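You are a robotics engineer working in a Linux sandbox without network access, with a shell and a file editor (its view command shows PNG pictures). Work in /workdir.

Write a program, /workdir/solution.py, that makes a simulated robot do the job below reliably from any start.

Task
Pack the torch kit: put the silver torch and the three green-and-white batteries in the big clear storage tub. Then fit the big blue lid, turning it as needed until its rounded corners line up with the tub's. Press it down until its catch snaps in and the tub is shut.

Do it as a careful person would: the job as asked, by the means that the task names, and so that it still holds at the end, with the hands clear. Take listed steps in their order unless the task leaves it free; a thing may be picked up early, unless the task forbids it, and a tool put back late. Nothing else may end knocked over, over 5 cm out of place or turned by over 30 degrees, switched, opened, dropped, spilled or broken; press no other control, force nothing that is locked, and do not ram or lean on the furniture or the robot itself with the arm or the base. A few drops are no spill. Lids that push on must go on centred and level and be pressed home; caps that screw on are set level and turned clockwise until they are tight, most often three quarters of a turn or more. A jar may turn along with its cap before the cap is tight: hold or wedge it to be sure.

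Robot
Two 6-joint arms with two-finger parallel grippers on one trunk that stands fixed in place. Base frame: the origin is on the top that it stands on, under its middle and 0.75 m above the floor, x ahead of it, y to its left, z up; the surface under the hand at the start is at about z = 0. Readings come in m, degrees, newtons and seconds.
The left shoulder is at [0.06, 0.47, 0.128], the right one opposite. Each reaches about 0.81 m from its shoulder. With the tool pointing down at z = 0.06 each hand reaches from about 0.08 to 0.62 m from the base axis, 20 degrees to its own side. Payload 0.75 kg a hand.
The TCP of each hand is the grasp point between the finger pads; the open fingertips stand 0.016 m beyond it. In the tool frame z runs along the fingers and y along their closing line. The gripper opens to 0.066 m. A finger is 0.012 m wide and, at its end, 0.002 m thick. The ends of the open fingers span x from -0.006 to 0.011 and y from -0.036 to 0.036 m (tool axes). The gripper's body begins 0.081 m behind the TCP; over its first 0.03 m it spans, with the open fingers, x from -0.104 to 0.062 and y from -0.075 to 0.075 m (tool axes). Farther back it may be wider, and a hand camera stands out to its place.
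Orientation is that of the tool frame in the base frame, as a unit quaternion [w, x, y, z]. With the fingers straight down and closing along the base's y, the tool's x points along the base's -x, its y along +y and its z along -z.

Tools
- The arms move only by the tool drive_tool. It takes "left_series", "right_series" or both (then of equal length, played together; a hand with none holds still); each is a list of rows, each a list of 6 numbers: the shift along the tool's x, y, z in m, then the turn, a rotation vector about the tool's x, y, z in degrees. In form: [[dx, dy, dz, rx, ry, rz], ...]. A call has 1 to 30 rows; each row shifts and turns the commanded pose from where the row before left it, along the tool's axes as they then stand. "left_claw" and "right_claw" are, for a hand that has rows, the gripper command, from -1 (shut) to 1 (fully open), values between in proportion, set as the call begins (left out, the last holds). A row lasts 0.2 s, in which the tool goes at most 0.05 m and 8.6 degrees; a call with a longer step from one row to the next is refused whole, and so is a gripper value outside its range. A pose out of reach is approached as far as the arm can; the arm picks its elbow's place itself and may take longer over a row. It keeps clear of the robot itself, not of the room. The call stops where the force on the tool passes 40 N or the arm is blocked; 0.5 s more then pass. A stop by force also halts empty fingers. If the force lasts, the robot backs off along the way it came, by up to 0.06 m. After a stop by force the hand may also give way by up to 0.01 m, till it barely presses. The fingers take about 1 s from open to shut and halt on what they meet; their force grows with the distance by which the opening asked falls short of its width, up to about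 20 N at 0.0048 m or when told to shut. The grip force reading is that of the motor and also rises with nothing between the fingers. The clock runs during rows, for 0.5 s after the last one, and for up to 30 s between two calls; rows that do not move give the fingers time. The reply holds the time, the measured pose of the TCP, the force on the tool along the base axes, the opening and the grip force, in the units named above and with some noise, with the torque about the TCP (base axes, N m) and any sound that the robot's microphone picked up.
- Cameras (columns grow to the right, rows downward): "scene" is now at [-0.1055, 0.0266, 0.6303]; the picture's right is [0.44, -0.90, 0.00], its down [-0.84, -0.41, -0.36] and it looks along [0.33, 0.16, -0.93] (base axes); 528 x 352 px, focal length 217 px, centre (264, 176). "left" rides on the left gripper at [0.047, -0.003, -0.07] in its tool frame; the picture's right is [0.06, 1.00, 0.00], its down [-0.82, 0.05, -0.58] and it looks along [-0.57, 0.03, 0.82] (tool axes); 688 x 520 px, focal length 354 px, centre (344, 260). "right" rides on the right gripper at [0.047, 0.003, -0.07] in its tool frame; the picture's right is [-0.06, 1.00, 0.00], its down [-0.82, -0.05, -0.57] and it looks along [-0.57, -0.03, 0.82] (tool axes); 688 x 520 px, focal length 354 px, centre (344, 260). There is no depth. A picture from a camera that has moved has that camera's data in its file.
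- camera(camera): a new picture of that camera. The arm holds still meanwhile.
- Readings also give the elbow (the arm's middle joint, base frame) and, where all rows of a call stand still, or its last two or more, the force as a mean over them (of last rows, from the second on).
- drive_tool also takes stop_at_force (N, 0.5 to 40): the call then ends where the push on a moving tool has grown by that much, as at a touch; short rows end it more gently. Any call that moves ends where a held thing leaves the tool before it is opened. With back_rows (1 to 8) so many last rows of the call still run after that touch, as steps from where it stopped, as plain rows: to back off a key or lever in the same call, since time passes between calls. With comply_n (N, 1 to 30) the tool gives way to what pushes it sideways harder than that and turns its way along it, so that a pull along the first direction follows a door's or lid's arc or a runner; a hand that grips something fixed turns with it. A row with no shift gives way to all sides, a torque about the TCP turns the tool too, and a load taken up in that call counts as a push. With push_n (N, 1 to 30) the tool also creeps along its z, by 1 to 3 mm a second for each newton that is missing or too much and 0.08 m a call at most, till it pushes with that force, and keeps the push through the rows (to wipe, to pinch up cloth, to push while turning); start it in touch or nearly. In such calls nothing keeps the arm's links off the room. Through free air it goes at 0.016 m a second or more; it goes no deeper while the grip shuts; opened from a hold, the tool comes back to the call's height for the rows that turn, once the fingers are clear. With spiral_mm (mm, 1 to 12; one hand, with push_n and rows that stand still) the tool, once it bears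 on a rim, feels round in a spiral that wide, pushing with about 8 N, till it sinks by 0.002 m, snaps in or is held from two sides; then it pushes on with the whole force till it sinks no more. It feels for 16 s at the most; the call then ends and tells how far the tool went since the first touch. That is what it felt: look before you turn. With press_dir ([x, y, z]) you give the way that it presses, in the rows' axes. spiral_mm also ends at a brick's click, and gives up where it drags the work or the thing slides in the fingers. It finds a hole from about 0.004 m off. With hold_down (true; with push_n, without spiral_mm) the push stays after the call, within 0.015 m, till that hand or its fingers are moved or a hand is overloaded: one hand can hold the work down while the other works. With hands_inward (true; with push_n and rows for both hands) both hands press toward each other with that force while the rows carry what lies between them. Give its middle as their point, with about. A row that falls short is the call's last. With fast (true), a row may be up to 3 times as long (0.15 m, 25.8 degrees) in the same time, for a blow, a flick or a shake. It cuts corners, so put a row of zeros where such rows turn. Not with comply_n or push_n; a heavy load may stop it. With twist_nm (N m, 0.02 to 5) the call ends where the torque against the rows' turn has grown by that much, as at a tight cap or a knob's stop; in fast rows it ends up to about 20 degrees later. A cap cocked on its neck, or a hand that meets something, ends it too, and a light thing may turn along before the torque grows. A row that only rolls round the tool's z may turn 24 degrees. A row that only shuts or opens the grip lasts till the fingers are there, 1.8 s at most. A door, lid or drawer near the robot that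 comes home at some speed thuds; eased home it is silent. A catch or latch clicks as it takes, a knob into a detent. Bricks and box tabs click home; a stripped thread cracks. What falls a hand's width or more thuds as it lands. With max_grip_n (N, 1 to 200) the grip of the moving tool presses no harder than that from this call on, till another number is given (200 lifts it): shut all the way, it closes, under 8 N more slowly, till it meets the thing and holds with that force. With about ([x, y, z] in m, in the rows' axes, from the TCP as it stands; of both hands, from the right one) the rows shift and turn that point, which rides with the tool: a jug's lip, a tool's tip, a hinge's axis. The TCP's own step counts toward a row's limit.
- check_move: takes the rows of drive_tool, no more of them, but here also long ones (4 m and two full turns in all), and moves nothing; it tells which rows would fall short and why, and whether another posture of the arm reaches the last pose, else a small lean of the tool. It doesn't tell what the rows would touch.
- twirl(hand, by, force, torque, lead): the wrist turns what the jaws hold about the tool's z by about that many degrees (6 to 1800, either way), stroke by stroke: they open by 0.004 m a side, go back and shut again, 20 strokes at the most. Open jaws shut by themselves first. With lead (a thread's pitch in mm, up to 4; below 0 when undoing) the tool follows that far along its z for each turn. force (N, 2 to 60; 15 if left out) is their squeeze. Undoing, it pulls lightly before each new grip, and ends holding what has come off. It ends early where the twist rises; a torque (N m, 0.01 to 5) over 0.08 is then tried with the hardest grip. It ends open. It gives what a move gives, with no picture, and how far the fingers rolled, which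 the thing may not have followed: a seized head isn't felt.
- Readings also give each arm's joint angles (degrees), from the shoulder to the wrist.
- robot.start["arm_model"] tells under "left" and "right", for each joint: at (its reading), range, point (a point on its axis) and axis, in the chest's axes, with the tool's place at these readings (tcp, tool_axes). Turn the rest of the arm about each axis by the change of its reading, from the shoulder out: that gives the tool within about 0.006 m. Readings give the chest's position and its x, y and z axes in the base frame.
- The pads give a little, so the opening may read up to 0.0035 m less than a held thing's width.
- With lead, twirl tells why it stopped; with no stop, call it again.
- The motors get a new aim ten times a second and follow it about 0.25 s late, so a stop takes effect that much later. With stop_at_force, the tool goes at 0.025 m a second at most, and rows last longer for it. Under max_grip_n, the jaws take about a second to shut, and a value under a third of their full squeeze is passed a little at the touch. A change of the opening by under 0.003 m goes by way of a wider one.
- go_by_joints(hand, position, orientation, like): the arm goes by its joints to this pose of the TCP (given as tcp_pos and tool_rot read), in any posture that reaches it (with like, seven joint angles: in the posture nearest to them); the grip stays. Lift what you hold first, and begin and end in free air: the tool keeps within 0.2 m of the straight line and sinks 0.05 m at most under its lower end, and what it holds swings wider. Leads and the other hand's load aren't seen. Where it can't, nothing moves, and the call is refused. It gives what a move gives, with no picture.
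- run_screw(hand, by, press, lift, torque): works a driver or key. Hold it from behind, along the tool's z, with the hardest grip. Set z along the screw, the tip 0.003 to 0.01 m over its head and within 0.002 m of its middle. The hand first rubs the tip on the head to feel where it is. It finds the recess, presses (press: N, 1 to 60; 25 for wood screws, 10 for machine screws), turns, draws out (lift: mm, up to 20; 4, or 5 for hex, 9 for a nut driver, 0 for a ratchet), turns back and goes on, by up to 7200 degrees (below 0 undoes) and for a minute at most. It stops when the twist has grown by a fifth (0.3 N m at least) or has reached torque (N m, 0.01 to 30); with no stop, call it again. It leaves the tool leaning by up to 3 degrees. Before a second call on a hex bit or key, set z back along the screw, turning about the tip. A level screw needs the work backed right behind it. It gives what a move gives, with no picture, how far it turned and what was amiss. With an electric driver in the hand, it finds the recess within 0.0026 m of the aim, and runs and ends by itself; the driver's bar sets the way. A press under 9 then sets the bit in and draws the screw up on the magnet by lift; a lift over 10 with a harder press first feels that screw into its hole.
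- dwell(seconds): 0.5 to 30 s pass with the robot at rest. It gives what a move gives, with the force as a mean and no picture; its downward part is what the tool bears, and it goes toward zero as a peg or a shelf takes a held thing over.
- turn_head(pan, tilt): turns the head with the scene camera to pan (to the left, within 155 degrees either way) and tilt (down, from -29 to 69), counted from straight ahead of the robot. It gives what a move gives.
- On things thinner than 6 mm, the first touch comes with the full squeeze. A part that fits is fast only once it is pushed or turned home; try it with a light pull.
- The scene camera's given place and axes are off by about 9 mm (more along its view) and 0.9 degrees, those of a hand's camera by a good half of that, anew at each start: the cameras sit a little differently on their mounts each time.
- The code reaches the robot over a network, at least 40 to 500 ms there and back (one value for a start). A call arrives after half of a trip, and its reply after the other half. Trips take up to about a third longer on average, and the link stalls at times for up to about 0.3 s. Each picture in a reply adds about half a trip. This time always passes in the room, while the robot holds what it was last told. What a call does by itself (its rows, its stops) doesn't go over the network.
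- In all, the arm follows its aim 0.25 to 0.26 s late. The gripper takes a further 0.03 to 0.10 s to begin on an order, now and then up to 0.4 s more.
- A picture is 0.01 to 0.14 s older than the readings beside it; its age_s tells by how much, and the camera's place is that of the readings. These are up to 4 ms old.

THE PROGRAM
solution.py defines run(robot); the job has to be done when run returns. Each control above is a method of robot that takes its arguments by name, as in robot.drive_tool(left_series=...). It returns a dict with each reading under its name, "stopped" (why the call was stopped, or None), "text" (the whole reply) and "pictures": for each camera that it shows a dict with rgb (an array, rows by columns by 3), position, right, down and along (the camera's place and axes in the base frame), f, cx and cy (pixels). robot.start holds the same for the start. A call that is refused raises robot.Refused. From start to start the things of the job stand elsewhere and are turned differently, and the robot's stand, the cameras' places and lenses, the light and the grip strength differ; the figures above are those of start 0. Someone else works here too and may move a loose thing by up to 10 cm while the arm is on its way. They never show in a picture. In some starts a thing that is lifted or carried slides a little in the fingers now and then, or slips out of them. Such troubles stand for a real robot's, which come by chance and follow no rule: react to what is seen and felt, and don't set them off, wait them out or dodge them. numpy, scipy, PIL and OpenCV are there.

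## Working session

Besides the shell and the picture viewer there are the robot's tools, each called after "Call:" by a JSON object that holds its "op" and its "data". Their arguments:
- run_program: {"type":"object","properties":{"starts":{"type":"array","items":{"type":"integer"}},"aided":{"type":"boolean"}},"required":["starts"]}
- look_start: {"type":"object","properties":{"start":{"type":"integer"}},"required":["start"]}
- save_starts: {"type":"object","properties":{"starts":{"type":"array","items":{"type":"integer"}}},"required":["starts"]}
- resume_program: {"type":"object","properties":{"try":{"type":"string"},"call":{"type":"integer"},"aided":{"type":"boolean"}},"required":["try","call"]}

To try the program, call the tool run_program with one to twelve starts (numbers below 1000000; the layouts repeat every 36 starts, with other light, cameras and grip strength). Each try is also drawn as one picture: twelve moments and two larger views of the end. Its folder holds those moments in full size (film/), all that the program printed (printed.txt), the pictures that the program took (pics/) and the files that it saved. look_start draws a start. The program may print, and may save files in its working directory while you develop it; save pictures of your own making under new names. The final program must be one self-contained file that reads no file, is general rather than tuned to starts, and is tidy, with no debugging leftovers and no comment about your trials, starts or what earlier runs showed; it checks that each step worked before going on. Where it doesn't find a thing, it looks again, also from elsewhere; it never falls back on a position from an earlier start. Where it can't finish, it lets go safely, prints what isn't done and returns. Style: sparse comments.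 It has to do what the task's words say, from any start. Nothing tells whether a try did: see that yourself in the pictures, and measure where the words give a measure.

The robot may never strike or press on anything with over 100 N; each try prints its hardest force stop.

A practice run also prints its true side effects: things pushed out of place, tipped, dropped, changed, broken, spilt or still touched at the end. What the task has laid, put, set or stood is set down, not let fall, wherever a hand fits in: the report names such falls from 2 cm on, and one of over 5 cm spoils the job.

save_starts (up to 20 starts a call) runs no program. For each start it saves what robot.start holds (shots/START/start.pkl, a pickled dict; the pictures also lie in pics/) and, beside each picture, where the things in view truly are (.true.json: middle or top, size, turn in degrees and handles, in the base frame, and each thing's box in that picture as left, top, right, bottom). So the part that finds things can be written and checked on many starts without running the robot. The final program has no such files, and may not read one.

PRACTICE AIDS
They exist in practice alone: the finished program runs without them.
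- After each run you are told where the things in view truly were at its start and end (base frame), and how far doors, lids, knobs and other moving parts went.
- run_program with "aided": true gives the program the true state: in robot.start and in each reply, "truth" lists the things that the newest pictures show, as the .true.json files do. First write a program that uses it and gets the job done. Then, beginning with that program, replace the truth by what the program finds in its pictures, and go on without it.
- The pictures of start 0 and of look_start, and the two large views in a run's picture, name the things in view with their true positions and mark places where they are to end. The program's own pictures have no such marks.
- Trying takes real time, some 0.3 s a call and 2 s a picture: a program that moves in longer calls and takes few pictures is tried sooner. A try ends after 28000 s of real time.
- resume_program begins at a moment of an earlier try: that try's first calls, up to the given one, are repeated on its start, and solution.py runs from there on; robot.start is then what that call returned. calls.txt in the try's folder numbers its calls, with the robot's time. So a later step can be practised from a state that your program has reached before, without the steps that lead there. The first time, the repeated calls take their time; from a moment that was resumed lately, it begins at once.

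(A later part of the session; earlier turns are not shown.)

```bash
cd /workdir && cat src/b_vision.py
```

```text
# ---------------------------------------------------------------- vision

class Eye:
    """A camera and its errors: six joint offsets of the arm that bears it, then the mount's shift and turn."""

    def __init__(self, name, start, linkage=None):
        self.name, self.linkage = name, linkage
        self.error = np.zeros(12)
        self.spread = np.repeat([rad(2.0), 0.012, rad(1.0)], [6, 3, 3])
        if linkage:
            self.spread = np.repeat([rad(0.7), rad(2.0), 0.004, 0.008, rad(0.5)], [3, 3, 2, 1, 3])
            p, r = tool_pose(start, name)
            position, axes = camera_pose(start["pictures"][name])
            self.mount = r.T @ (position - p), r.T @ axes

    def true_pose(self, position, axes, error):
        if self.linkage:
            r = axes @ self.mount[1].T
            p = position - r @ self.mount[0]
            p, r = self.linkage.forward(self.linkage.inverse(p, r) + error[:6])
            position, axes = p + r @ self.mount[0], r @ self.mount[1]
        return position + axes @ error[6:9], axes @ matrix(error[9:])


def tool_pose(reply, hand):
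    w, x, y, z = reply[hand + "_tool_rot"]
    return np.array(reply[hand + "_tcp_pos"]), Rotation.from_quat([x, y, z, w]).as_matrix()


def camera_pose(data):
    return np.array(data["position"]), matrix(rotvec(np.array([data["right"], data["down"], data["along"]]).T))


class Picture:
    def __init__(self, eye, data):
        self.eye, self.read = eye, camera_pose(data)
        self.f, self.centre = data["f"], np.array([data["cx"], data["cy"]]) - 0.5
        rgb = cv2.GaussianBlur(np.asarray(data["rgb"], np.float32), (0, 0), 0.7)
        wood = (rgb[..., 2] < 0.5 * rgb[..., 1]) & (rgb[..., 0] > rgb[..., 1])
        if wood.mean() > 0.05:
            red, green, _ = np.median(rgb[wood], axis=0)
            rgb = rgb * np.clip([95 / red, 68 / green, 68 / green], 0.6, 1.6).astype(np.float32)
        self.rgb = rgb
        self.r, self.g, self.b = cv2.split(rgb + 1)
        self.place()

    def place(self):
        self.position, self.axes = self.eye.true_pose(*self.read, self.eye.error)

    def project(self, points):
        local = (points - self.position) @ self.axes
        return self.f * local[..., :2] / np.maximum(local[..., 2:], 1e-3) + self.centre

    def sample(self, image, pixels):
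        pixels = np.clip(pixels, -9, 9999).astype(np.float32)
        return cv2.remap(image, pixels[..., 0], pixels[..., 1], cv2.INTER_LINEAR)

    def flatten(self, feature, xs, ys, z):
        """A feature map seen from above, on the plane at height z; indexed by x, then y."""
        x, y = np.meshgrid(xs, ys, indexing="ij")
        return self.sample(getattr(self, feature), self.project(np.stack([x, y, np.full_like(x, z)], -1)))

    @cached_property
    def wood(self):
        return ramp(self.b / self.g, 0.7, 0.5) * ramp(self.r / self.g, 1.1, 1.25) * (1 - self.orange)

    @cached_property
    def orange(self):
        return ramp(self.r / (self.g + 3), 1.52, 1.66) * ramp(self.r, 35, 50)

    @cached_property
    def green(self):
        return ramp((self.g - np.maximum(self.r, self.b)) / (self.g + 15), 0.02, 0.18)

    @cached_property
    def white(self):
        return ramp(np.minimum(self.r, self.b), 45, 125)

    @cached_property
    def silver(self):
        return ramp(self.b / self.r, 0.5, 1.1) * ramp(self.r, 35, 60)

    @cached_property
    def blue(self):
        return ramp((self.b - self.r) / (self.r + self.g + self.b + 20), 0.2, 0.36) * ramp(self.b / self.g, 1.1, 1.35)

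    @cached_property
    def ridge(self):
        size = 2 * round(self.f / 90) + 1
        return ramp(cv2.morphologyEx(self.b, cv2.MORPH_TOPHAT, np.ones((size, size), np.uint8)), 3, 25)


def contrast(distance, band, surround=1.0, side=True):
    """Weights that favour the inside of an outline (distance below 0) and disfavour a band around it."""
    inside = ramp(distance, 0.001, -0.001)
    around = (1 - inside) * ramp(distance, band + 0.001, band - 0.001) * side
    return inside / inside.sum() - surround * around / around.sum()


def tub_pattern(u, v):
    rim, _, floor, inner = (np.abs(girth(u, v) - half) for half, _ in TUB_RINGS)
    return [("ridge", 0.102, contrast(rim - 0.005, 0.012, 0.5)),
            ("ridge", 0.0035, contrast(np.minimum(floor, inner) - 0.004, 0.01, 0.5))]


def lid_pattern(u, v):
    return [("blue", 0.007, contrast(girth(u, v) - LID_RINGS[0][0], 0.025))]


def torch_radius(u):
    return np.interp(u, [0.022, 0.047], [0.0147, 0.022])


def torch_pattern(u, v):
    distance = np.maximum(np.abs(v) - torch_radius(u), np.abs(u) - 0.084)
    return [("silver", 0.019, contrast(distance, 0.012, side=side)) for side in (v > 0, v < 0)]


def battery_pattern(u, v):
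    def part(middle, half):
        return contrast(np.maximum(np.abs(v) - 0.0072, np.abs(u - middle) - half), 0.005, 0.7)
    return [("green", 0.007, part(0.0135, 0.011)), ("white", 0.007, part(-0.0115, 0.014))]


def rim_points(picture, p, r, reach):
    """Points of the tub's rings, and where the picture shows the bright line of each."""
    model = np.array([ring(*size) for size in TUB_RINGS]) @ r.T + p
    pixels = picture.project(model)
    normals = outward(pixels)
    lines = picture.project(np.array([ring(*size, 500) for size in TUB_RINGS]) @ r.T + p)
    apart = np.array([cKDTree(np.delete(lines, k, 0).reshape(-1, 2)).query(pixels[k])[0] for k in range(4)])
    model, pixels, normals = (a[apart > picture.f / 65] for a in (model, pixels, normals))
    steps, colours = profiles(picture, pixels, normals, reach)
    light = colours[..., 2]
    middle, before, after = light[:, 12:-12], light[:, :-24], light[:, 24:]
    strength = 2 * middle - light[:, 2:-22] - light[:, 22:-2] - 6 * (steps / reach) ** 2
    seen = (middle - np.maximum(before, after) > 3) & (colours[:, 12:-12, 0] > 0.55 * middle)
    return strongest(model, pixels, normals, steps, strength, seen & (np.minimum(before, after) > 5))


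def outline_points(picture, p, r, reach):
    """Points of the lid's silhouette, and where the blue ends in the picture."""
    model = np.array([ring(*size) for size in LID_RINGS]) @ r.T + p
    pixels = picture.project(model)
    normals = outward(pixels)[1]
    outer = (pixels * normals).sum(-1).argmax(0), np.arange(len(normals))
    steps, colours = profiles(picture, pixels[outer], normals, reach)
    blue = (colours[..., 2] - colours[..., 0]) / (colours.sum(-1) + 20)
    edge = (colours[..., 2] - 2.6 * colours[..., 0]) / (colours[..., 2] + 2.6 * colours[..., 0] + 250)
    seen = (blue[:, :-24] > 0.28) & (blue[:, :-24] - blue[:, 24:] > 0.17) & (colours[:, 24:].sum(-1) > 75)
    return strongest(model[outer], pixels[outer], normals, steps, (edge[:, 9:-15] - edge[:, 15:-9]) * seen, seen)


def outward(pixels):
    along = np.roll(pixels, -1, -2) - np.roll(pixels, 1, -2)
    normals = along[..., ::-1] * [1, -1] / (norm(along)[..., None] + 1e-9)
    return normals * np.sign((normals * (pixels - pixels.mean(-2, keepdims=True))).sum())


def profiles(picture, pixels, normals, reach):
    steps = np.arange(-reach - 3, reach + 3.01, 0.25)
    across = pixels[:, None] + steps[:, None] * normals[:, None]
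    along = normals[:, None, ::-1] * [1, -1]
    if not len(pixels):
        return steps[12:-12], np.zeros((0, len(steps), 3))
    colours = np.mean([picture.sample(picture.rgb, across + k * along) for k in (-1.5, 0, 1.5)], 0)
    return steps[12:-12], ndimage.gaussian_filter1d(colours, 1.5, axis=1)


def strongest(model, pixels, normals, steps, strength, seen):
    best = strength.argmax(1)
    keep = seen[np.arange(len(best)), best] & (best > 0) & (best < len(steps) - 1)
    return model[keep], (pixels + steps[best, None] * normals)[keep], normals[keep]


@dataclass(frozen=True)
class Kind:
    name: str
    pattern: Callable
    half_length: float
    period: float
    step: float
    least_score: float
    edges: Callable = None
    half_width: float = 0.0
    height: float = 0.0


TUB = Kind("tub", tub_pattern, 0.14, np.pi / 2, 0.004, 0.2, rim_points)
LID = Kind("lid", lid_pattern, 0.15, np.pi / 2, 0.005, 0.5, outline_points)
TORCH = Kind("torch", torch_pattern, 0.084, 2 * np.pi, 0.002, 0.5, half_width=0.0147, height=0.018)
BATTERY = Kind("battery", battery_pattern, 0.025, 2 * np.pi, 0.001, 0.3, half_width=0.007, height=0.007)


@dataclass(eq=False)
class Thing:
    kind: Kind
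    p: np.ndarray
    r: np.ndarray
    score: float = 0.0
    information: np.ndarray = None


def search(picture, kind, low, high, coarse=1, lift=0.0):
    """All places between two corners where a kind of thing seems to lie, the likeliest first."""
    step = kind.step * coarse
    pad = int((1.15 * kind.half_length + 0.012) / step)
    xs, ys = (np.arange(a - pad * step, b + pad * step, step) for a, b in zip(low[:2], high[:2]))
    u, v = np.mgrid[-pad:pad + 1, -pad:pad + 1] * step
    maps = [picture.flatten(feature, xs, ys, z + lift) for feature, z, _ in kind.pattern(u, v)]
    yaws = np.arange(0, kind.period - 1e-6, rad(6 * coarse))
    scores = np.ones((len(yaws), len(xs), len(ys)), np.float32)
    for score, c, s in zip(scores, np.cos(yaws), np.sin(yaws)):
        for flat, (_, _, weights) in zip(maps, kind.pattern(c * u + s * v, c * v - s * u)):
            score *= np.maximum(cv2.filter2D(flat, -1, weights.astype(np.float32)), 0) ** (1 / len(maps))
    scores = scores[:, pad:-pad, pad:-pad]
    best = scores.max(0)
    peaks = np.argwhere((best == ndimage.maximum_filter(best, 9)) & (best > kind.least_score))
    found = []
    for i, j in sorted(peaks, key=lambda at: -best[tuple(at)])[:12]:
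        k = scores[:, i, j].argmax()
        a, b, c = scores[np.arange(k - 1, k + 2) % len(yaws), i, j]
        yaw = yaws[k] + yaws[1] * (a - c) / (2 * (a - 2 * b + c) - 1e-9)
        p = np.array([xs[i + pad], ys[j + pad], kind.height + lift])
        if all(norm(p - other.p) > 0.5 * kind.half_length for other in found):
            found.append(Thing(kind, p, turn("z", yaw), float(b)))
    return found


def agreement(picture, thing):
    """How well the part of a thing that is in view matches where it is believed to lie."""
    u, v = np.mgrid[-0.1:0.1:0.001, -0.04:0.04:0.001]
    scores = []
    for feature, z, weights in thing.kind.pattern(u, v):
        pixels = picture.project(np.stack([u, v, np.full_like(u, z - thing.kind.height)], -1) @ thing.r.T + thing.p)
        seen = ((pixels > 0) & (pixels < picture.rgb.shape[1::-1])).all(-1)
        values = picture.sample(getattr(picture, feature), pixels)
        inside, around = (np.average(values, weights=seen * np.maximum(w, 0) + 1e-12) for w in (weights, -weights))
        scores.append(inside - around)
    return min(scores)


def fit(thing, pictures, shift, tilt, reaches=(8, 5, 3, 2, 2), upright=False):
    """Refines the pose of the tub or lid on its edges; the score is the number of edge points that agree."""
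    spread = np.repeat([shift, tilt], 3) * ([1, 1, 1e-3, 1e-3, 1e-3, 1] if upright else 1)
    p, r = thing.p, thing.r
    for reach in reaches:
        matches = [thing.kind.edges(picture, p, r, reach) for picture in pictures]
        models = [(points - p) @ r for points, _, _ in matches]
        for _ in range(3):
            misses, slopes = [], []
            for picture, model, (_, pixels, normals) in zip(pictures, models, matches):
                arms = model @ r.T
                seen = picture.project(p + arms)
                depth = (p + arms - picture.position) @ picture.axes[:, 2]
                lean = (normals * (seen - picture.centre)).sum(-1) / picture.f
                slope = np.column_stack([normals, -lean]) @ picture.axes.T * (picture.f / depth)[:, None]
                misses.append((normals * (seen - pixels)).sum(-1))
                slopes.append(np.hstack([slope, np.cross(arms, slope)]))
            miss, slope = np.concatenate(misses), np.vstack(slopes)
            weight = 1 / (1 + (miss / (0.25 * reach)) ** 2) / (0.3 * reach) ** 2
            information = slope.T @ (weight[:, None] * slope)
            strayed = np.concatenate([p - thing.p, rotvec(r @ thing.r.T)])
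            change = -np.linalg.solve(information + np.diag(spread ** -2.0),
                                      slope.T @ (weight * miss) + strayed / spread ** 2)
            p, r = p + change[:3], matrix(change[3:]) @ r
    return Thing(thing.kind, p, r, float((np.abs(miss) < 0.7).sum()), information)


def sight_tub(picture, guess, rng):
    """The tub's pose as one picture shows it, errors of the camera included. Its rings are easily mixed up."""
    starts = [guess] + search(picture, replace(TUB, least_score=0.08), guess.p - 0.12, guess.p + 0.12)[:2]
    best = max((fit(start, [picture], 0.02, rad(5), (10, 7, 5, 3, 2)) for start in starts), key=lambda t: t.score)
    for k in range(18):
        start, lean = best if k % 2 else starts[:2][-1], matrix(rng.normal(0, rad(3.5), 3))
        start = Thing(TUB, start.p + 0.05 * (UP - lean @ UP) + rng.normal(0, 0.005, 3), lean @ start.r)
        best = max(best, fit(start, [picture], 0.02, rad(5), (7, 5, 3, 2)), key=lambda t: t.score)
    return fit(best, [picture], 0.02, rad(5), (3, 2, 2))


def calibrate(sightings, tub):
    """Finds the errors of cameras and arms that make all sightings of the tub agree. Gives the tub's pose."""
    eyes = list(dict.fromkeys(picture.eye for picture in sightings))
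    spread = np.concatenate([eye.spread for eye in eyes] + [np.ones(3)])
    noise = np.diag(np.repeat([0.0012, rad(0.3)], 3) ** 2)
    local = {picture: ((seen.p - picture.position) @ picture.axes, picture.axes.T @ seen.r)
             for picture, seen in sightings.items()}
    whiten = {picture: np.linalg.inv(np.linalg.cholesky(4 * np.linalg.inv(seen.information + np.eye(6)) + noise))
              for picture, seen in sightings.items() if seen.score > 0.42 * picture.f}

    def misses(scaled):
        x = scaled * spread
        out = [scaled[:-3]]
        for picture, weights in whiten.items():
            k = 12 * eyes.index(picture.eye)
            position, axes = picture.eye.true_pose(*picture.read, x[k:k + 12])
            p, r = position + axes @ local[picture][0], axes @ local[picture][1]
            miss = weights @ [*p - [x[-3], x[-2], 0], -r[1, 2], r[0, 2], wrap(yaw_of(r) - x[-1], TUB.period)]
            out.append(miss / (1 + miss @ miss / 9) ** 0.3)
        return np.concatenate(out)

    first = np.concatenate([eye.error for eye in eyes] + [tub.p[:2], [yaw_of(tub.r)]])
    x = optimize.least_squares(misses, first / spread, x_scale="jac", ftol=1e-5).x * spread
    for k, eye in enumerate(eyes):
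        eye.error = x[12 * k:12 * k + 12]
    for picture, seen in sightings.items():
        picture.place()
        seen.p, seen.r = picture.position + picture.axes @ local[picture][0], picture.axes @ local[picture][1]
    return Thing(TUB, np.array([x[-3], x[-2], 0.0]), turn("z", x[-1]))


def sight(guess, pictures, upright=True):
    """The tub or lid near where it was, or wherever it has been moved to from there."""
    kind, starts = guess.kind, [guess]
    for picture in pictures:
        starts += search(picture, kind, guess.p - 0.13, guess.p + 0.13, lift=guess.p[2])[:1]
    fits = [fit(start, pictures, 0.01, rad(3), (12, 8, 5, 3, 2, 2), upright) for start in starts]
    return max(fits, key=lambda thing: thing.score)


def spot(picture, kind, centre, reach):
    """Torches or batteries near a point."""
    found = []
    for rough in search(picture, replace(kind, least_score=0.8 * kind.least_score), centre - reach, centre + reach, 2):
        found += search(picture, kind, rough.p - 8 * kind.step, rough.p + 8 * kind.step)[:1]
    return found


def wall_in(pictures):
    """The wall stands a little behind the far edge of the wood."""
    xs, ys = np.arange(0.7, 0.2, -0.002), np.arange(-0.55, 0.55, 0.01)
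    wood = ndimage.binary_opening(np.max([p.flatten("wood", xs, ys, 0) for p in pictures], 0) > 0.5, np.ones((5, 2)))
    return np.percentile(xs[wood.argmax(0)][wood.any(0)], 70) + 0.027 if wood.any() else None


def clutter_in(picture, wall):
    """Spheres around things that are partly orange. A long streak on the table's plane is something tall."""
    xs, ys = np.arange(-0.1, 0.7, 0.003), np.arange(-0.9, 0.9, 0.003)
    cells = np.stack(np.meshgrid(xs, ys, indexing="ij"), -1)
    orange, white = (picture.flatten(feature, xs, ys, 0.01) > 0.5 for feature in ("orange", "white"))
    labels, count = ndimage.label(ndimage.binary_opening(orange))
    clutter = []
    for blob in (labels == label for label in range(1, count + 1)):
        away = norm(cells[blob] - picture.position[:2])
        foot = cells[blob][away < away.min() + 0.05].mean(0)
        if blob.sum() < 25 or foot[0] > wall or abs(foot[1]) > 0.68:
            continue
        if blob.sum() > 300:
            clutter.append(np.array([[*foot, z, 0.045 + 0.02 * (z > 0.15)] for z in (0.03, 0.08, 0.13, 0.18)]))
        else:
            joined = ndimage.binary_dilation(blob | white, iterations=2) & (norm(cells - foot) < 0.05)
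            blob = ndimage.binary_propagation(blob, mask=joined) & (blob | white)
            clutter.append(np.array([[*cell, 0.004, 0.009] for cell in cells[::3, ::3][blob[::3, ::3]]] or [[*foot, 0, 0.01]]))
    return clutter
```

```bash
cd /workdir && cat src/c_room.py src/d_arm.py
```

```text
# ---------------------------------------------------------------- free space

# Spheres (x, y, z, radius) in the tool frame: half of one finger when shut, the hand's body, the wrist.
FINGER = np.array([(0.004, 0.002, 0.013, 0.003), (0.006, 0.004, 0.004, 0.004), (0.008, 0.006, -0.008, 0.006),
                   (0.010, 0.008, -0.022, 0.008), (0.012, 0.010, -0.038, 0.011), (0.014, 0.013, -0.056, 0.014),
                   (0.009, 0.013, -0.074, 0.013)])
PALM = np.array([(x, y, -0.095, 0.018) for x in (-0.014, 0.01) for y in np.linspace(-0.063, 0.063, 5)]
                + [(x, y, z, r) for x, z, r in ((-0.068, -0.135, 0.021), (-0.097, -0.124, 0.025))
                   for y in (-0.008, 0.008)] + [(0.051, 0, -0.092, 0.014), (0.03, 0, -0.095, 0.012)])
WRIST = np.array([(-0.01, 0, -0.128, 0.036), (0, 0, -0.17, 0.036), (0, 0, -0.2, 0.042)])
POLE = np.array([(-0.17 * z, 0, z, 0.04) for z in np.arange(0.04, 0.7, 0.04)] + [(0, 0, 0, 0.06)])
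BASE = ((0.088, -1, 0.09), (0.1, 0.035, 0.09), (0.06, -1, 0.18))
TIP, OPEN, LINK, UNSURVEYED = 0.016, 0.066, 0.035, 0.64
JOINT_SCALE = np.array([0.35, 0.35, 0.3, 0.15, 0.18, 0.1])


def finger_spheres(opening):
    half = FINGER + [0, opening / 2, 0, 0]
    return np.vstack([half * [a, b, 1, 1] for a in (-1, 1) for b in (-1, 1)])


def thing_spheres(thing):
    kind = thing.kind
    if kind is LID:
        points, radii = np.vstack([ring(LID_RIM, 0.007, 48), ring(0.06, 0.007, 12)]), np.full(60, 0.008)
    else:
        u = np.linspace(-1, 1, 11 if kind is TORCH else 5) * (kind.half_length - 0.7 * kind.half_width)
        points, radii = np.outer(u, [1, 0, 0]), torch_radius(u) if kind is TORCH else np.full(5, kind.half_width)
    return np.column_stack([points @ thing.r.T + thing.p, radii])


def carried(spheres, p, r):
    """Centres of spheres that ride on each of many tool poses."""
    return p[:, None] + np.swapaxes(r @ spheres[:, :3].T, 1, 2)


def slab(across, above):
    return np.hypot(np.maximum(across, 0), np.maximum(above, 0)) + np.minimum(np.maximum(across, above), 0)


def to_spheres(points, spheres):
    spheres = np.vstack([(0, 0, 9, 0), *spheres])
    return (cdist(points.reshape(-1, 3), spheres[:, :3]) - spheres[:, 3]).min(1).reshape(points.shape[:-1])


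def to_tub(points, tub):
    local = (points - tub.p) @ tub.r
    half, z = girth(local[..., 0], local[..., 1]), local[..., 2]
    side = to_segment(np.stack([half, z], -1), np.array(TUB_RINGS[2]), np.array([0.115, 0.094]))
    return np.minimum(side - 0.001, slab(np.abs(half - 0.117) - 0.004, np.abs(z - 0.102) - 0.0065))


def to_lid(points, lid):
    local = (points - lid.p) @ lid.r
    return slab(girth(local[..., 0], local[..., 1]) - LID_RINGS[0][0], np.abs(local[..., 2] - 0.007) - 0.007)


class Room:
    """What stands where, and how far an arm would be from it."""

    def __init__(self):
        self.wall, self.level, self.tub, self.lid = np.inf, 0.0, None, None
        self.things, self.clutter, self.arms = [], [], []

    def distances(self, points, arm, ignore=()):
        """Distances from points to the wall, the tub, the robot and the loose things."""
        x, y, z = np.moveaxis(points, -1, 0)
        robot = to_spheres(points, [POLE] + [other.spheres() for other in self.arms if other is not arm])
        for each in self.arms:
            radius = norm(points[..., :2] - each.linkage.shoulder[:2])
            for width, bottom, top in BASE:
                robot = np.minimum(robot, slab(radius - width, np.maximum(bottom - z, z - top)))
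        loose = to_spheres(points, self.clutter + [thing_spheres(t) for t in self.things if t not in ignore])
        loose = np.minimum(loose, slab(UNSURVEYED - np.abs(y), z - 0.15))
        if self.lid and self.lid not in ignore:
            loose = np.minimum(loose, to_lid(points, self.lid))
        tub = to_tub(points, self.tub) if self.tub and self.tub not in ignore else np.ones_like(x)
        return np.stack([self.wall - x, tub, robot, loose], -1)

    def gaps(self, arm, q, opening, load=None, ignore=(), on_table=False):
        """The least gap to each kind of obstacle, for each of many postures."""
        linkage = arm.linkage
        p, r = linkage.forward(q)
        low = np.vstack([finger_spheres(opening)] + ([thing_spheres(load)] if load else []))
        hand = np.vstack([low, PALM, WRIST])
        centres = np.concatenate([carried(hand, p, r), linkage.links(q)], 1)
        radii = np.pad(hand[:, 3], (0, centres.shape[1] - len(hand)), constant_values=LINK)
        elbow, wrist, _ = (part[:, None] for part in linkage.joints(q))
        body = slice(0, len(low) + len(PALM))
        own = np.minimum(to_segment(centres[:, body], linkage.shoulder, elbow),
                         to_segment(centres[:, body], elbow, wrist)) - radii[body] - LINK
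        table = (centres[..., 2] - radii - self.level)[:, len(low) if on_table else 0:]
        others = self.distances(centres, arm, ignore) - radii[:, None]
        limits = 0.02 + 0.4 * linkage.spare(q - arm.eye.error[:6])
        return np.column_stack([limits, own.min(1), table.min(1), others.min(1)])


def route(start, goal, gaps, scale, margin, rng):
    """Waypoints that keep a margin; near an end that lacks it, the margin need only grow with the distance."""
    ends = np.array([start, goal])
    least = gaps(ends) - 0.002

    def free(states):
        grown = least + 0.08 * cdist(states * scale, ends * scale)[..., None]
        return (gaps(states) > np.minimum(grown.min(1), margin)).all(-1)

    def joined(a, b):
        states = np.linspace(a, b, int(norm((b - a) * scale) / 0.01) + 3)
        return free(states[1::5]).all() and free(states).all()

    if joined(start, goal):
        return [goal]
    for count in (250, 1000):
        spread = rng.uniform(0.01, 0.13, (count, 1)) * rng.normal(size=(count, len(scale))) / scale
        nodes = start + rng.uniform(-0.1, 1.1, (count, 1)).clip(0, 1) * (goal - start) + spread
        nodes = nodes[free(nodes)]
        out, back = (nodes[np.array([joined(end, node) for node in nodes], bool)] for end in ends)
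        length = (norm((out - start) * scale)[:, None] + 1.3 * cdist(out * scale, back * scale)
                  + norm((back - goal) * scale))
        pairs = np.column_stack(np.unravel_index(np.argsort(length, None), length.shape))
        direct = [(i, j) for i, j in pairs if (out[i] == back[j]).all()][:1]
        for i, j in [*pairs[:count // 5], *direct, *rng.permutation(pairs)[:count // 5]]:
            if joined(out[i], back[j]):
                return [out[i], back[j], goal]
    return None


# ---------------------------------------------------------------- motion

PLAY = rad([0.25, 0.7, 0.4, 0.2, 0.3, 0.3])
REST = rad([0, -33, 100, 0, 108, 0])


class Trouble(Exception):
    """A step went wrong and may be tried again."""


class Link:
    """Calls the robot, keeps its latest readings and counts the snaps that it hears."""

    def __init__(self, robot):
        self.robot, self.readings, self.snaps = robot, robot.start, 0

    def call(self, control, **arguments):
        try:
            reply = getattr(self.robot, control)(**arguments)
        except self.robot.Refused as refusal:
            raise Trouble(f"{control} was refused: {refusal}")
        self.snaps += bool(re.search(r"heard:.*(snap|click)", reply["text"]))
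        if "time_s" in reply:
            self.readings = reply
        return reply

    def picture(self, eye):
        return Picture(eye, self.call("camera", camera=eye.name)["pictures"][eye.name])


@dataclass
class Station:
    """A pose to work in, and the posture from which a straight way leads to it."""
    arm: "Arm"
    p: np.ndarray
    r: np.ndarray
    entry: np.ndarray
    cost: float
    index: int


class Arm:
    """Works in true angles, which differ from the readings by the offsets that its camera has revealed."""

    def __init__(self, name, link, room, rng):
        start = link.readings
        self.name, self.link, self.room, self.rng = name, link, room, rng
        self.linkage = Linkage(start["arm_model"][name], np.array(start["chest position"]))
        self.eye = Eye(name, start, self.linkage)
        self.aim = self.read
        self.load = None
        self.margin = 0.035

    @property
    def read(self):
        return self.linkage.inverse(*tool_pose(self.link.readings, self.name))

    @property
    def q(self):
        return self.read + self.eye.error[:6]

    @property
    def pose(self):
        return self.linkage.forward(self.q)

    @property
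    def width(self):
        return self.link.readings[self.name + "_width"]

    def spheres(self, q=None):
        """The arm as an obstacle for the other one."""
        q = (self.q if q is None else q)[None]
        hand = np.vstack([finger_spheres(self.width)[::3], PALM, WRIST])
        links = self.linkage.links(q)[0]
        return np.vstack([np.column_stack([carried(hand, *self.linkage.forward(q))[0], hand[:, 3] + 0.015]),
                          np.column_stack([links, np.full(len(links), LINK + 0.015)])])

    def gaps(self, q):
        return self.room.gaps(self, q, self.width, self.load)

    def look(self):
        return self.link.picture(self.eye)

    def rows(self, aims):
        p, r = self.linkage.forward(np.asarray(aims))
        back = np.swapaxes(r[:-1], 1, 2)
        return np.hstack([(back @ np.diff(p, axis=0)[..., None])[..., 0], np.degrees(rotvec(back @ r[1:]))]).tolist()

    def play(self, aims, opening=None, **options):
        if opening is not None:
            options[self.name + "_claw"] = float(2 * opening / OPEN - 1)
        stopped = self.link.call("drive_tool", **{self.name + "_series": self.rows(aims)}, **options)["stopped"]
        self.aim = self.read if stopped else aims[-1]
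        if stopped and "as much as was asked" not in stopped:
            raise Trouble(stopped)
        return bool(stopped)

    def drive(self, path, **options):
        """Follows postures, leading each joint by its play. Tells whether a touch ended the move."""
        for first in range(0, len(path), 30):
            part = np.vstack([self.read, path[first:first + 30] - self.eye.error[:6]])
            slack = [np.clip(self.aim - self.read, -PLAY, PLAY)]
            for step in np.diff(part, axis=0):
                slack.append(np.clip(slack[-1] + 8 * step, -PLAY, PLAY))
            if self.play(part + slack, **options):
                return True
            if norm((self.read - part[-1]) * JOINT_SCALE) > 0.02:
                raise Trouble(f"the {self.name} arm fell short")
        return False

    def grip(self, opening, rows=5):
        self.play([self.aim] * (rows + 1), opening)

    def relax(self):
        """Takes the aim back to where the tool is, so that it stops pressing."""
        self.play(np.linspace(self.aim, self.read, 3))

    def settle(self, p, r, within=0.001):
        goal = self.linkage.inverse(p, r)
        for _ in range(4):
            here, axes = self.pose
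            if norm(p - here) + 0.1 * norm(rotvec(r @ axes.T)) < within:
                break
            self.drive(np.linspace(self.q, goal, 3)[1:], stop_at_force=30)

    def slide(self, p, r, step=0.005, **options):
        """Moves the tool along a straight line."""
        here, axes = self.pose
        count = int(max(norm(p - here), 0.25 * norm(rotvec(r @ axes.T))) / step) + 1
        return self.drive(self.linkage.inverse(*line(here, axes, p, r, np.arange(1, count + 1) / count)), **options)

    def sweep(self, states, to_angles, step):
        """Goes through waypoints, easing into and out of each."""
        path = []
        for a, b in zip(states, states[1:]):
            p, r = self.linkage.forward(to_angles(np.linspace(a, b, 20)))
            turns = norm(rotvec(np.swapaxes(r[:-1], 1, 2) @ r[1:]))
            count = int(1.5 * 19 * np.maximum(norm(np.diff(p, axis=0)), 0.28 * turns).max() / step) + 2
            shares = np.arange(1, count + 1)[:, None] / count
            if norm(b - a) > 1e-9:
                path.append(to_angles(a + (b - a) * shares ** 2 * (3 - 2 * shares)))
        if path:
            self.drive(np.vstack(path))

    def go(self, goal):
        way = route(self.q, goal, self.gaps, JOINT_SCALE, self.margin, self.rng)
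        if way is None:
            raise Trouble(f"no free way for the {self.name} arm")
        self.sweep([self.q, *way], lambda q: q, 0.03)

    def rest(self):
        if norm((self.q - REST) * JOINT_SCALE) > 0.02:
            self.go(REST)

    def reaches(self, station):
        """Asks the robot whether its own body leaves room for the station."""
        postures = [*np.linspace(self.q, station.entry, 6), self.linkage.inverse(station.p, station.r)]
        rows = self.rows(np.array(postures) - self.eye.error[:6])
        return f"{len(rows)} (" not in self.link.call("check_move", **{self.name + "_series": rows})["text"]

    def stations(self, p, r, lead, cost, opening, load=None, ignore=(), keep=120):
        """Those of many poses that can be reached along their leads, the cheapest and roomiest first."""
        def crowding(gaps):
            return np.where(gaps.min(-1) > 0.002, (3 * ramp(gaps, 0.022, 0.002) ** 2).sum(-1), np.inf)

        def gaps(q):
            return self.room.gaps(self, q, opening, load, ignore, on_table=True)

        lead = np.broadcast_to(lead, p.shape)
        q, entry = self.linkage.inverse(p, r), self.linkage.inverse(p + lead, r)
        able = np.flatnonzero(np.minimum(self.linkage.spare(q), self.linkage.spare(entry)) > -0.04)
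        able = able[np.argsort(cost[able])[:25 * keep]]
        if not len(able):
            return []
        rough = cost[able] + crowding(gaps(q[able]))
        found = []
        for i in able[np.argsort(rough)[:min(keep, np.isfinite(rough).sum())]]:
            way = self.linkage.inverse(p[i] + np.linspace(0, 1, 9)[:, None] * lead[i], r[i])
            travel = 0.5 * norm((entry[i] - self.q) * JOINT_SCALE)
            found.append(Station(self, p[i], r[i], entry[i], cost[i] + crowding(gaps(way).min(0)) + travel, i))
        return sorted((station for station in found if np.isfinite(station.cost)), key=lambda s: s.cost)

    def viewpoints(self, target, distances, slants, ignore=()):
        """Free postures from which the camera sees a point above the fingertips, and how clear each view is."""
        azimuth, spin, slant, distance = self.rng.uniform(
            [-np.pi, -np.pi, rad(slants[0]), distances[0]], [np.pi, np.pi, rad(slants[1]), distances[1]], (2500, 4)).T
        frame = turn("z", azimuth) @ turn("y", slant)
        r = frame @ turn("z", spin) @ DOWN @ turn("y", rad(16))
        away = distance[:, None] * frame[..., 2]
        q = self.linkage.inverse(target + away - r @ self.eye.mount[0], r)
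        keep = np.flatnonzero(self.linkage.spare(q) > 0.03)
        if len(keep):
            keep = keep[self.gaps(q[keep]).min(1) > self.margin]
        sight = target + np.linspace(0.15, 0.9, 8)[:, None] * away[keep, None]
        return q[keep], self.room.distances(sight, self, ignore)[..., 1:].min((1, 2), initial=1)

    def view(self, target, distances, slants, ignore=(), near=None):
        """Takes a picture of a point from a posture near the present or the given one."""
        q, clear = self.viewpoints(target, distances, slants, ignore)
        if not len(q):
            raise Trouble(f"no viewpoint for the {self.name} camera")
        travel = norm((q - (self.q if near is None else near)) * JOINT_SCALE)
        self.go(q[np.argmin(travel + 0.3 * ramp(clear, 0.04, 0))])
        return self.look()
```

```bash
cd /workdir && cat src/e_plan.py src/f_job.py
```

```text
# ---------------------------------------------------------------- grips and places

@dataclass
class Grip:
    station: Station
    load: Thing
    width: float
    opening: float


def in_hand(thing, p, r):
    return Thing(thing.kind, r.T @ (thing.p - p), r.T @ thing.r)


def in_room(load, p, r):
    return Thing(load.kind, p + r @ load.p, r @ load.r)


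def reach_down(r, opening):
    """How far the lowest corner of the fingertips lies below the TCP."""
    return np.abs(r[..., 2, :]) @ [0.006, opening / 2 + 0.002, TIP]


def grips(arm, thing):
    """Ways to take a lying torch or battery with the fingertips down on the surface under it."""
    if thing.kind is TORCH:
        styles = [(0, 0.0294, 0.054, (-0.015, -0.028), np.arange(-35, 36, 7), 0.0)]
    else:
        styles = [(0, 0.014, 0.032, (0, -0.009, 0.009, -0.018, 0.018), np.arange(-24, 25, 6), 0.0),
                  (np.pi / 2, 0.05, OPEN, (0,), (0,), 0.6)]
    found = []
    for twist, width, opening, offsets, rolls, extra in styles:
        flip, roll, pitch, offset = grid([0, np.pi], rad(rolls), rad(np.arange(-56, 57, 7)), offsets)
        r = attitude(yaw_of(thing.r) + twist + flip, roll, pitch)
        depth = (thing.kind.height - reach_down(r, width + 0.007)) / -r[:, 2, 2]
        p = thing.p + offset[:, None] * thing.r[:, 0] + depth[:, None] * r[..., 2]
        cost = extra + 3.5 * roll ** 2 + 0.7 * pitch ** 2 + 25 * np.abs(offset - offsets[0])
        for station in arm.stations(p, r, -0.075 * r[..., 2], cost, opening, ignore=[thing]):
            found.append(Grip(station, in_hand(thing, station.p, station.r), width, opening))
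    return found


def places(arm, grip, centre, span, ignore=()):
    """Ways to lay a held torch or battery down within a span of a point."""
    load, count = grip.load, 12000
    tilt = rad(35) * (load.kind is BATTERY and grip.width < 0.03)
    x, y, yaw, tilt, spin = arm.rng.uniform(-1, 1, (5, count)) * [[span], [span], [np.pi], [tilt], [rad(60)]]
    tilt[::2] = 0
    r = turn("z", yaw) @ turn("y", tilt) @ turn("x", spin) @ load.r.T
    sag = load.kind.height + load.kind.half_length * np.abs(np.sin(tilt))
    height = np.maximum(sag, reach_down(r, grip.width) + r[:, 2] @ load.p)
    p = centre + np.column_stack([x, y, height]) - r @ load.p
    cost = 2 * (1 + r[:, 2, 2]) + 3 * r[:, 2, 1] ** 2 + 120 * (height - load.kind.height)
    return arm.stations(p, r, 0.135 * UP, cost, min(grip.width + 0.01, OPEN), load, ignore, keep=60)


def pinches(arm, lid):
    """Ways to take the lid by the middle of a side, leaning so that it hangs level."""
    side, flip, pitch = grid(np.arange(4) * np.pi / 2, [-1, 1], rad([-35, 35, -28, 28]))
    r = lid.r @ attitude(side - flip * np.pi / 2, flip * rad(8.5), pitch)
    p = lid.p + LID_RIM * heading(side) @ lid.r.T - 0.014 * r[..., 2]
    p[:, 2] = (lid.p + (LID_RIM * heading(side) + 0.003 * UP) @ lid.r.T)[:, 2] + reach_down(r, -0.004)
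    stations = arm.stations(p, r, 0.05 * UP, 4 * (rad(35) - np.abs(pitch)), 0.035, ignore=[lid])
    return [Grip(station, in_hand(lid, station.p, station.r), 0.017, 0.035) for station in stations]


def seats(arm, grip, lid, tub):
    """Ways to hold the lid on the tub, one for each quarter turn."""
    quarters = turn("z", yaw_of(tub.r) + np.arange(4) * np.pi / 2)
    r = quarters @ grip.load.r.T
    p = tub.p + LID_SEAT * UP - r @ grip.load.p
    stretch = norm((p - arm.linkage.shoulder)[:, :2])
    cost = 0.4 * np.abs(wrap(yaw_of(quarters) - yaw_of(lid.r))) + 4 * np.maximum(stretch - 0.4, 0)
    return arm.stations(p, r, 0.045 * UP, cost, grip.opening, ignore=[lid, tub])


def presses(arm, lid, tub, spot):
    """Ways to press straight down on a spot of the lid with shut fingers."""
    yaw, pitch = grid(rad(np.arange(0, 360, 20)), rad([0, -10, 10, -20, 20]))
    r = attitude(yaw, 0 * yaw, pitch)
    p = spot + TIP * (UP * -r[:, 2, 2:] - r[..., 2] * [1, 1, 0])
    cost = 8 * pitch ** 2 + 3 * norm((spot - arm.linkage.shoulder)[:2])
    return arm.stations(p, r, 0.04 * UP, cost, 0.0, ignore=[lid, tub])


# ---------------------------------------------------------------- the job

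KIT = (TORCH, BATTERY, BATTERY, BATTERY)
TABLE = np.array([-0.08, -0.62, 0.0]), np.array([0.42, 0.62, 0.0])


class Job:
    def __init__(self, robot):
        self.link, self.room, self.rng = Link(robot), Room(), np.random.default_rng(1)
        self.arms = self.room.arms = [Arm(name, self.link, self.room, self.rng) for name in ("left", "right")]
        self.head, self.facing = Eye("scene", robot.start), None
        self.packed, self.mistaken, self.sightings = [], [], {}
        self.setbacks = Counter()
        self.closed = False

    # ---- looking around

    def overview(self, y):
        pan = round(np.degrees(np.arctan2(y, 0.55)) / 5) * 5
        if pan != self.facing:
            self.link.call("turn_head", pan=float(pan), tilt=62.0)
            self.facing = pan
        return self.link.picture(self.head)

    def use(self, arm):
        for other in self.arms:
            if other is not arm:
                other.rest()
        return arm

    def nearest(self, point):
        return self.use(min(self.arms, key=lambda arm: norm(arm.linkage.shoulder - point)))

    def tour(self):
        """Pictures of the table with the middle and reach of what each covers: by the head, then by the hands."""
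        self.use(None)
        for y in (0.3, -0.25, 0.0):
            yield self.overview(y), np.array([0.17, y, 0]), np.array([0.25, 0.36, 0])
        for y in (0.3, 0.45, 0.15, 0.58, 0.0, -0.2, -0.4):
            for x in (0.3, 0.14, 0.0):
                target = np.array([min(x, self.room.wall - 0.1), y, 0])
                try:
                    yield self.nearest(target).view(target, (0.25, 0.36), (0, 40)), target, 0.16
                except Trouble as trouble:
                    print("View skipped:", trouble)

    def find(self, kind):
        """The tub or the lid, anywhere on the table."""
        for picture, middle, reach in self.tour():
            for rough in search(picture, kind, middle - reach, middle + reach)[:1]:
                thing = fit(rough, [picture], 0.02, rad(5), upright=True)
                if thing.score > 60:
                    return thing
        raise Trouble(f"the {kind.name} was not found")

    def survey(self):
        room = self.room
        room.wall = max((arm.spheres() @ [1, 0, 0, 1]).max() for arm in self.arms)
        room.level = 0.23
        self.use(None)
        room.tub = self.find(TUB)
        self.map_table()
        room.level = 0.0

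    def map_table(self):
        pictures = [self.overview(y) for y in (-0.25, 0.3)]
        self.room.wall = wall_in(pictures) or self.room.wall
        self.room.clutter = [spheres for picture in pictures for spheres in clutter_in(picture, self.room.wall)]

    def calibrate(self):
        """Views the tub from many postures of each arm, to learn where hands and cameras truly are."""
        room, self.sightings = self.room, {}
        self.learn(self.overview(room.tub.p[1]))
        for arm in self.arms:
            self.use(arm)
            postures = []
            for slant in np.minimum(np.arange(20, 140, 8), 52):
                q, clear = arm.viewpoints(room.tub.p + 0.05 * UP, (0.27, 0.42), (0, slant), [room.tub])
                if len(q):
                    novelty = cdist(q, postures).min(1).clip(0, 1.6) if postures else 0
                    travel = norm((q - arm.q) * JOINT_SCALE)
                    postures.append(q[np.argmax(novelty - 1.5 * travel + ramp(clear, 0, 0.06))])
                    arm.go(postures[-1])
                    if self.learn(arm.look()) >= 7:
                        break
            else:
                raise Trouble(f"the views of the {arm.name} camera do not agree")
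        self.use(None)
        if norm(sight(room.tub, [self.overview(room.tub.p[1])]).p - room.tub.p) > 0.006:
            raise Trouble("the tub was moved while it served as a target")
        for arm in self.arms:
            arm.margin = 0.02
        self.map_table()

    def learn(self, picture):
        """Adds a view of the tub to the calibration. Tells how many views of that camera agree with it."""
        self.sightings[picture] = sight_tub(picture, self.room.tub, self.rng)
        tub = calibrate(self.sightings, self.room.tub)
        own = [view for view in self.sightings if view.eye is picture.eye]
        for view in own:
            self.sightings[view] = max(self.sightings[view], fit(tub, [view], 0.02, rad(5)), key=lambda t: t.score)
        self.move_tub(calibrate(self.sightings, tub))
        return sum(self.sightings[view].score > 0.42 * view.f and norm(self.sightings[view].p - self.room.tub.p) < 0.004
                   for view in own)

    def check_tub(self, pictures):
        """Brings the tub and its contents up to date. Tells how far it had moved."""
        old, new = self.room.tub, sight(self.room.tub, pictures)
        if new.score < 70:
            raise Trouble("the tub is not where it was")
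        return self.move_tub(new)

    def move_tub(self, new):
        old, self.room.tub = self.room.tub, new
        twist = wrap(yaw_of(new.r) - yaw_of(old.r), TUB.period)
        new.r = turn("z", twist) @ old.r
        for thing in self.packed:
            moved = in_room(in_hand(thing, old.p, old.r), new.p, new.r)
            thing.p, thing.r = moved.p, moved.r
        return norm(new.p - old.p) + 0.05 * abs(twist)

    # ---- packing

    def missing(self):
        return list((Counter(KIT) - Counter(thing.kind for thing in self.packed)).elements())

    def loose(self, kind):
        return [thing for thing in self.room.things if thing.kind is kind and thing not in self.packed]

    def in_tub(self, thing, half=0.1):
        return girth(*((thing.p - self.room.tub.p) @ self.room.tub.r)[:2]) < half

    def note(self, picture, middle, reach):
        """Adds the torches and batteries that a picture shows on the table to those already known."""
        for kind in (TORCH, BATTERY):
            for thing in spot(picture, kind, middle, reach):
                known = self.room.things + [t for t, eye in self.mistaken if t.kind is kind and eye is picture.eye]
                if (all(norm(thing.p - other.p) > 0.02 + 0.04 * (TORCH is kind is other.kind) for other in known)
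                        and thing.p[0] < self.room.wall - 0.025 and not self.in_tub(thing, 0.11)):
                    thing.finder = picture.eye
                    self.room.things.append(thing)

    def find_kit(self):
        for picture, middle, reach in self.tour():
            self.note(picture, middle, reach)
            if all(len(self.loose(kind)) >= count for kind, count in Counter(self.missing()).items()):
                return

    def examine(self, thing, picture, reach):
        """Updates a thing from a close picture, or forgets it. Tells how far it lies from where it was."""
        others = [other for other in self.room.things if other is not thing and other.kind is thing.kind]
        found = [seen for seen in spot(picture, thing.kind, thing.p, reach)
                 if all(norm(seen.p - other.p) > min(0.02, norm(seen.p - thing.p)) for other in others)]
        if not found:
            self.room.things.remove(thing)
            raise Trouble(f"no {thing.kind.name} where one was expected")
        seen = max(found, key=lambda seen: seen.score - 3 * norm(seen.p - thing.p))
        shift = norm(seen.p - thing.p) + 0.02 * abs(wrap(yaw_of(seen.r) - yaw_of(thing.r), np.pi))
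        thing.p, thing.r, thing.score = seen.p, seen.r, seen.score
        return shift

    def destinations(self, grip, thing):
        """Places in the tub, and dearer ones on the table beside it from which the other arm can go on."""
        arm, tub = grip.station.arm, self.room.tub
        found = places(arm, grip, tub.p + TUB_FLOOR * UP, 0.014 if thing.kind is TORCH else 0.066, [thing])
        beside = np.array([0.18, tub.p[1] + 0.2 * np.sign(arm.linkage.shoulder[1]), 0])
        if (not found or found[0].cost > 4) and norm(beside - tub.p) < norm(thing.p - tub.p) - 0.04 \
                and norm(arm.linkage.shoulder - tub.p) > 0.6:
            found += [replace(place, cost=place.cost + 4) for place in places(arm, grip, beside, 0.05, [thing])]
        return sorted(found, key=lambda place: place.cost)

    def choose_grip(self, thing):
        options = sorted((grip for arm in self.arms for grip in grips(arm, thing)), key=lambda g: g.station.cost)
        best, least, onward = None, np.inf, {}
        for grip in options:
            station, arm = grip.station, grip.station.arm
            key = arm, grip.width, *np.round(grip.load.r[:, 0], 1)
            if station.cost + min(onward.values(), default=0) > least - 0.3 and len(onward) > 3:
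                break
            if norm((station.p - arm.linkage.shoulder)[:2]) < 0.15:
                if abs(arm.width - grip.opening) > 0.004:
                    arm.grip(grip.opening)
                if not arm.reaches(station):
                    continue
            if key not in onward:
                onward[key] = min((place.cost for place in self.destinations(grip, thing)), default=np.inf)
            if station.cost + onward[key] < least:
                best, least = grip, station.cost + onward[key]
        if best is None:
            raise Trouble(f"no way to take the {thing.kind.name}")
        return best

    def take(self, grip, p, r):
        """Goes down to a pose until the fingertips touch, narrows the jaws, touches again and shuts them."""
        arm = grip.station.arm
        above = arm.linkage.forward(grip.station.entry)[0] - grip.station.p
        above /= above[2]
        blocked = arm.slide(p + 0.008 * above, r, stop_at_force=24)
        if not blocked:
            arm.settle(p + 0.006 * above, r, 0.002)
        for opening in (min(grip.width + 0.007, OPEN), 0.0):
            arm.slide(p - 0.002 * above, r, 0.002, stop_at_force=13)
            arm.relax()
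            if arm.pose[0][2] > p[2] + 0.008:
                raise Trouble("the fingers came down on something")
            arm.grip(opening)
        if not -0.005 < arm.width - grip.width < 0.004:
            raise Trouble(f"the fingers missed the {grip.load.kind.name}")
        arm.load = grip.load
        return above

    def stow(self, thing):
        room = self.room
        distances = (0.28, 0.36) if thing.kind is TORCH else (0.17, 0.28)
        arm = self.nearest(thing.p)
        arm.grip(OPEN, 1)
        self.examine(thing, arm.view(thing.p, distances, (0, 40), [thing]), 0.12)
        grip = self.choose_grip(thing)
        arm = self.use(grip.station.arm)
        arm.grip(grip.opening, 3)
        arm.go(grip.station.entry)
        picture, planned = arm.look(), replace(thing)
        if thing.kind is TORCH:
            if agreement(picture, thing) < 0.3:
                raise Trouble("the torch has moved")
        elif self.examine(thing, picture, 0.03) > 0.008:
            raise Trouble("the battery has moved")
        twist = turn("z", wrap(yaw_of(thing.r) - yaw_of(planned.r), np.pi))
        p, r = thing.p + twist @ (grip.station.p - planned.p), twist @ grip.station.r
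        above = self.take(grip, p, r)
        room.things.remove(thing)
        arm.slide(p + 0.05 * above, r, 0.008)
        self.lay(grip, thing)

    def lay(self, grip, thing):
        arm = grip.station.arm
        for _ in range(4):
            options = self.destinations(grip, thing)
            if not options:
                raise Trouble(f"no place for the {thing.kind.name}")
            place = options[0]
            arm.go(place.entry)
            if self.check_tub([arm.look(), self.overview(self.room.tub.p[1])]) < 0.005:
                break
        else:
            raise Trouble("the tub does not stay in place")
        if arm.slide(place.p + 0.008 * UP, place.r, stop_at_force=22) and arm.pose[0][2] > place.p[2] + 0.03:
            arm.slide(place.p + 0.135 * UP, place.r)
            raise Trouble("something is in the way in the tub")
        self.set_down(arm, place.p - 0.002 * UP, grip.width + 0.01, thing)
        arm.slide(place.p + 0.135 * UP, place.r, 0.01)

    def set_down(self, arm, p, opening, thing):
        arm.slide(p, arm.pose[1], 0.002, stop_at_force=13)
        arm.relax()
        if arm.width < 0.006:
            raise Trouble(f"the {thing.kind.name} has left the fingers")
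        laid = in_room(arm.load, *arm.pose)
        arm.grip(min(opening, OPEN), 4)
        arm.load = None
        thing.p, thing.r = np.array([*laid.p[:2], thing.kind.height]), turn("z", yaw_of(laid.r))
        self.room.things.append(thing)
        if self.in_tub(thing):
            self.packed.append(thing)

    def pack(self):
        for _ in range(24):
            if not self.missing():
                return
            candidates = [thing for kind in dict.fromkeys(self.missing()) for thing in self.loose(kind)]
            if not candidates:
                self.find_kit()
                continue
            thing = min(candidates, key=lambda t: (self.setbacks[t], t.kind is not TORCH, -t.score))
            try:
                self.stow(thing)
            except Trouble as trouble:
                print("Trying again:", trouble)
                self.setbacks[thing] += 1
                self.recover()
        raise Trouble("the packing took too many tries")

    def recover(self):
        for arm in self.arms:
            if arm.width < 0.006:
                arm.load = None
            p, r = arm.pose
            if p[2] < 0.06 and not arm.load:
                arm.grip(min(arm.width + 0.015, OPEN), 4)
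                arm.slide(p - 0.06 * r[:, 2], r)


def run(robot):
    job = Job(robot)
    try:
        job.survey()
        job.calibrate()
        job.room.lid = job.find(LID)
        job.find_kit()
        job.pack()
        job.use(None)
    except Trouble as trouble:
        print("Not done:", trouble)
```

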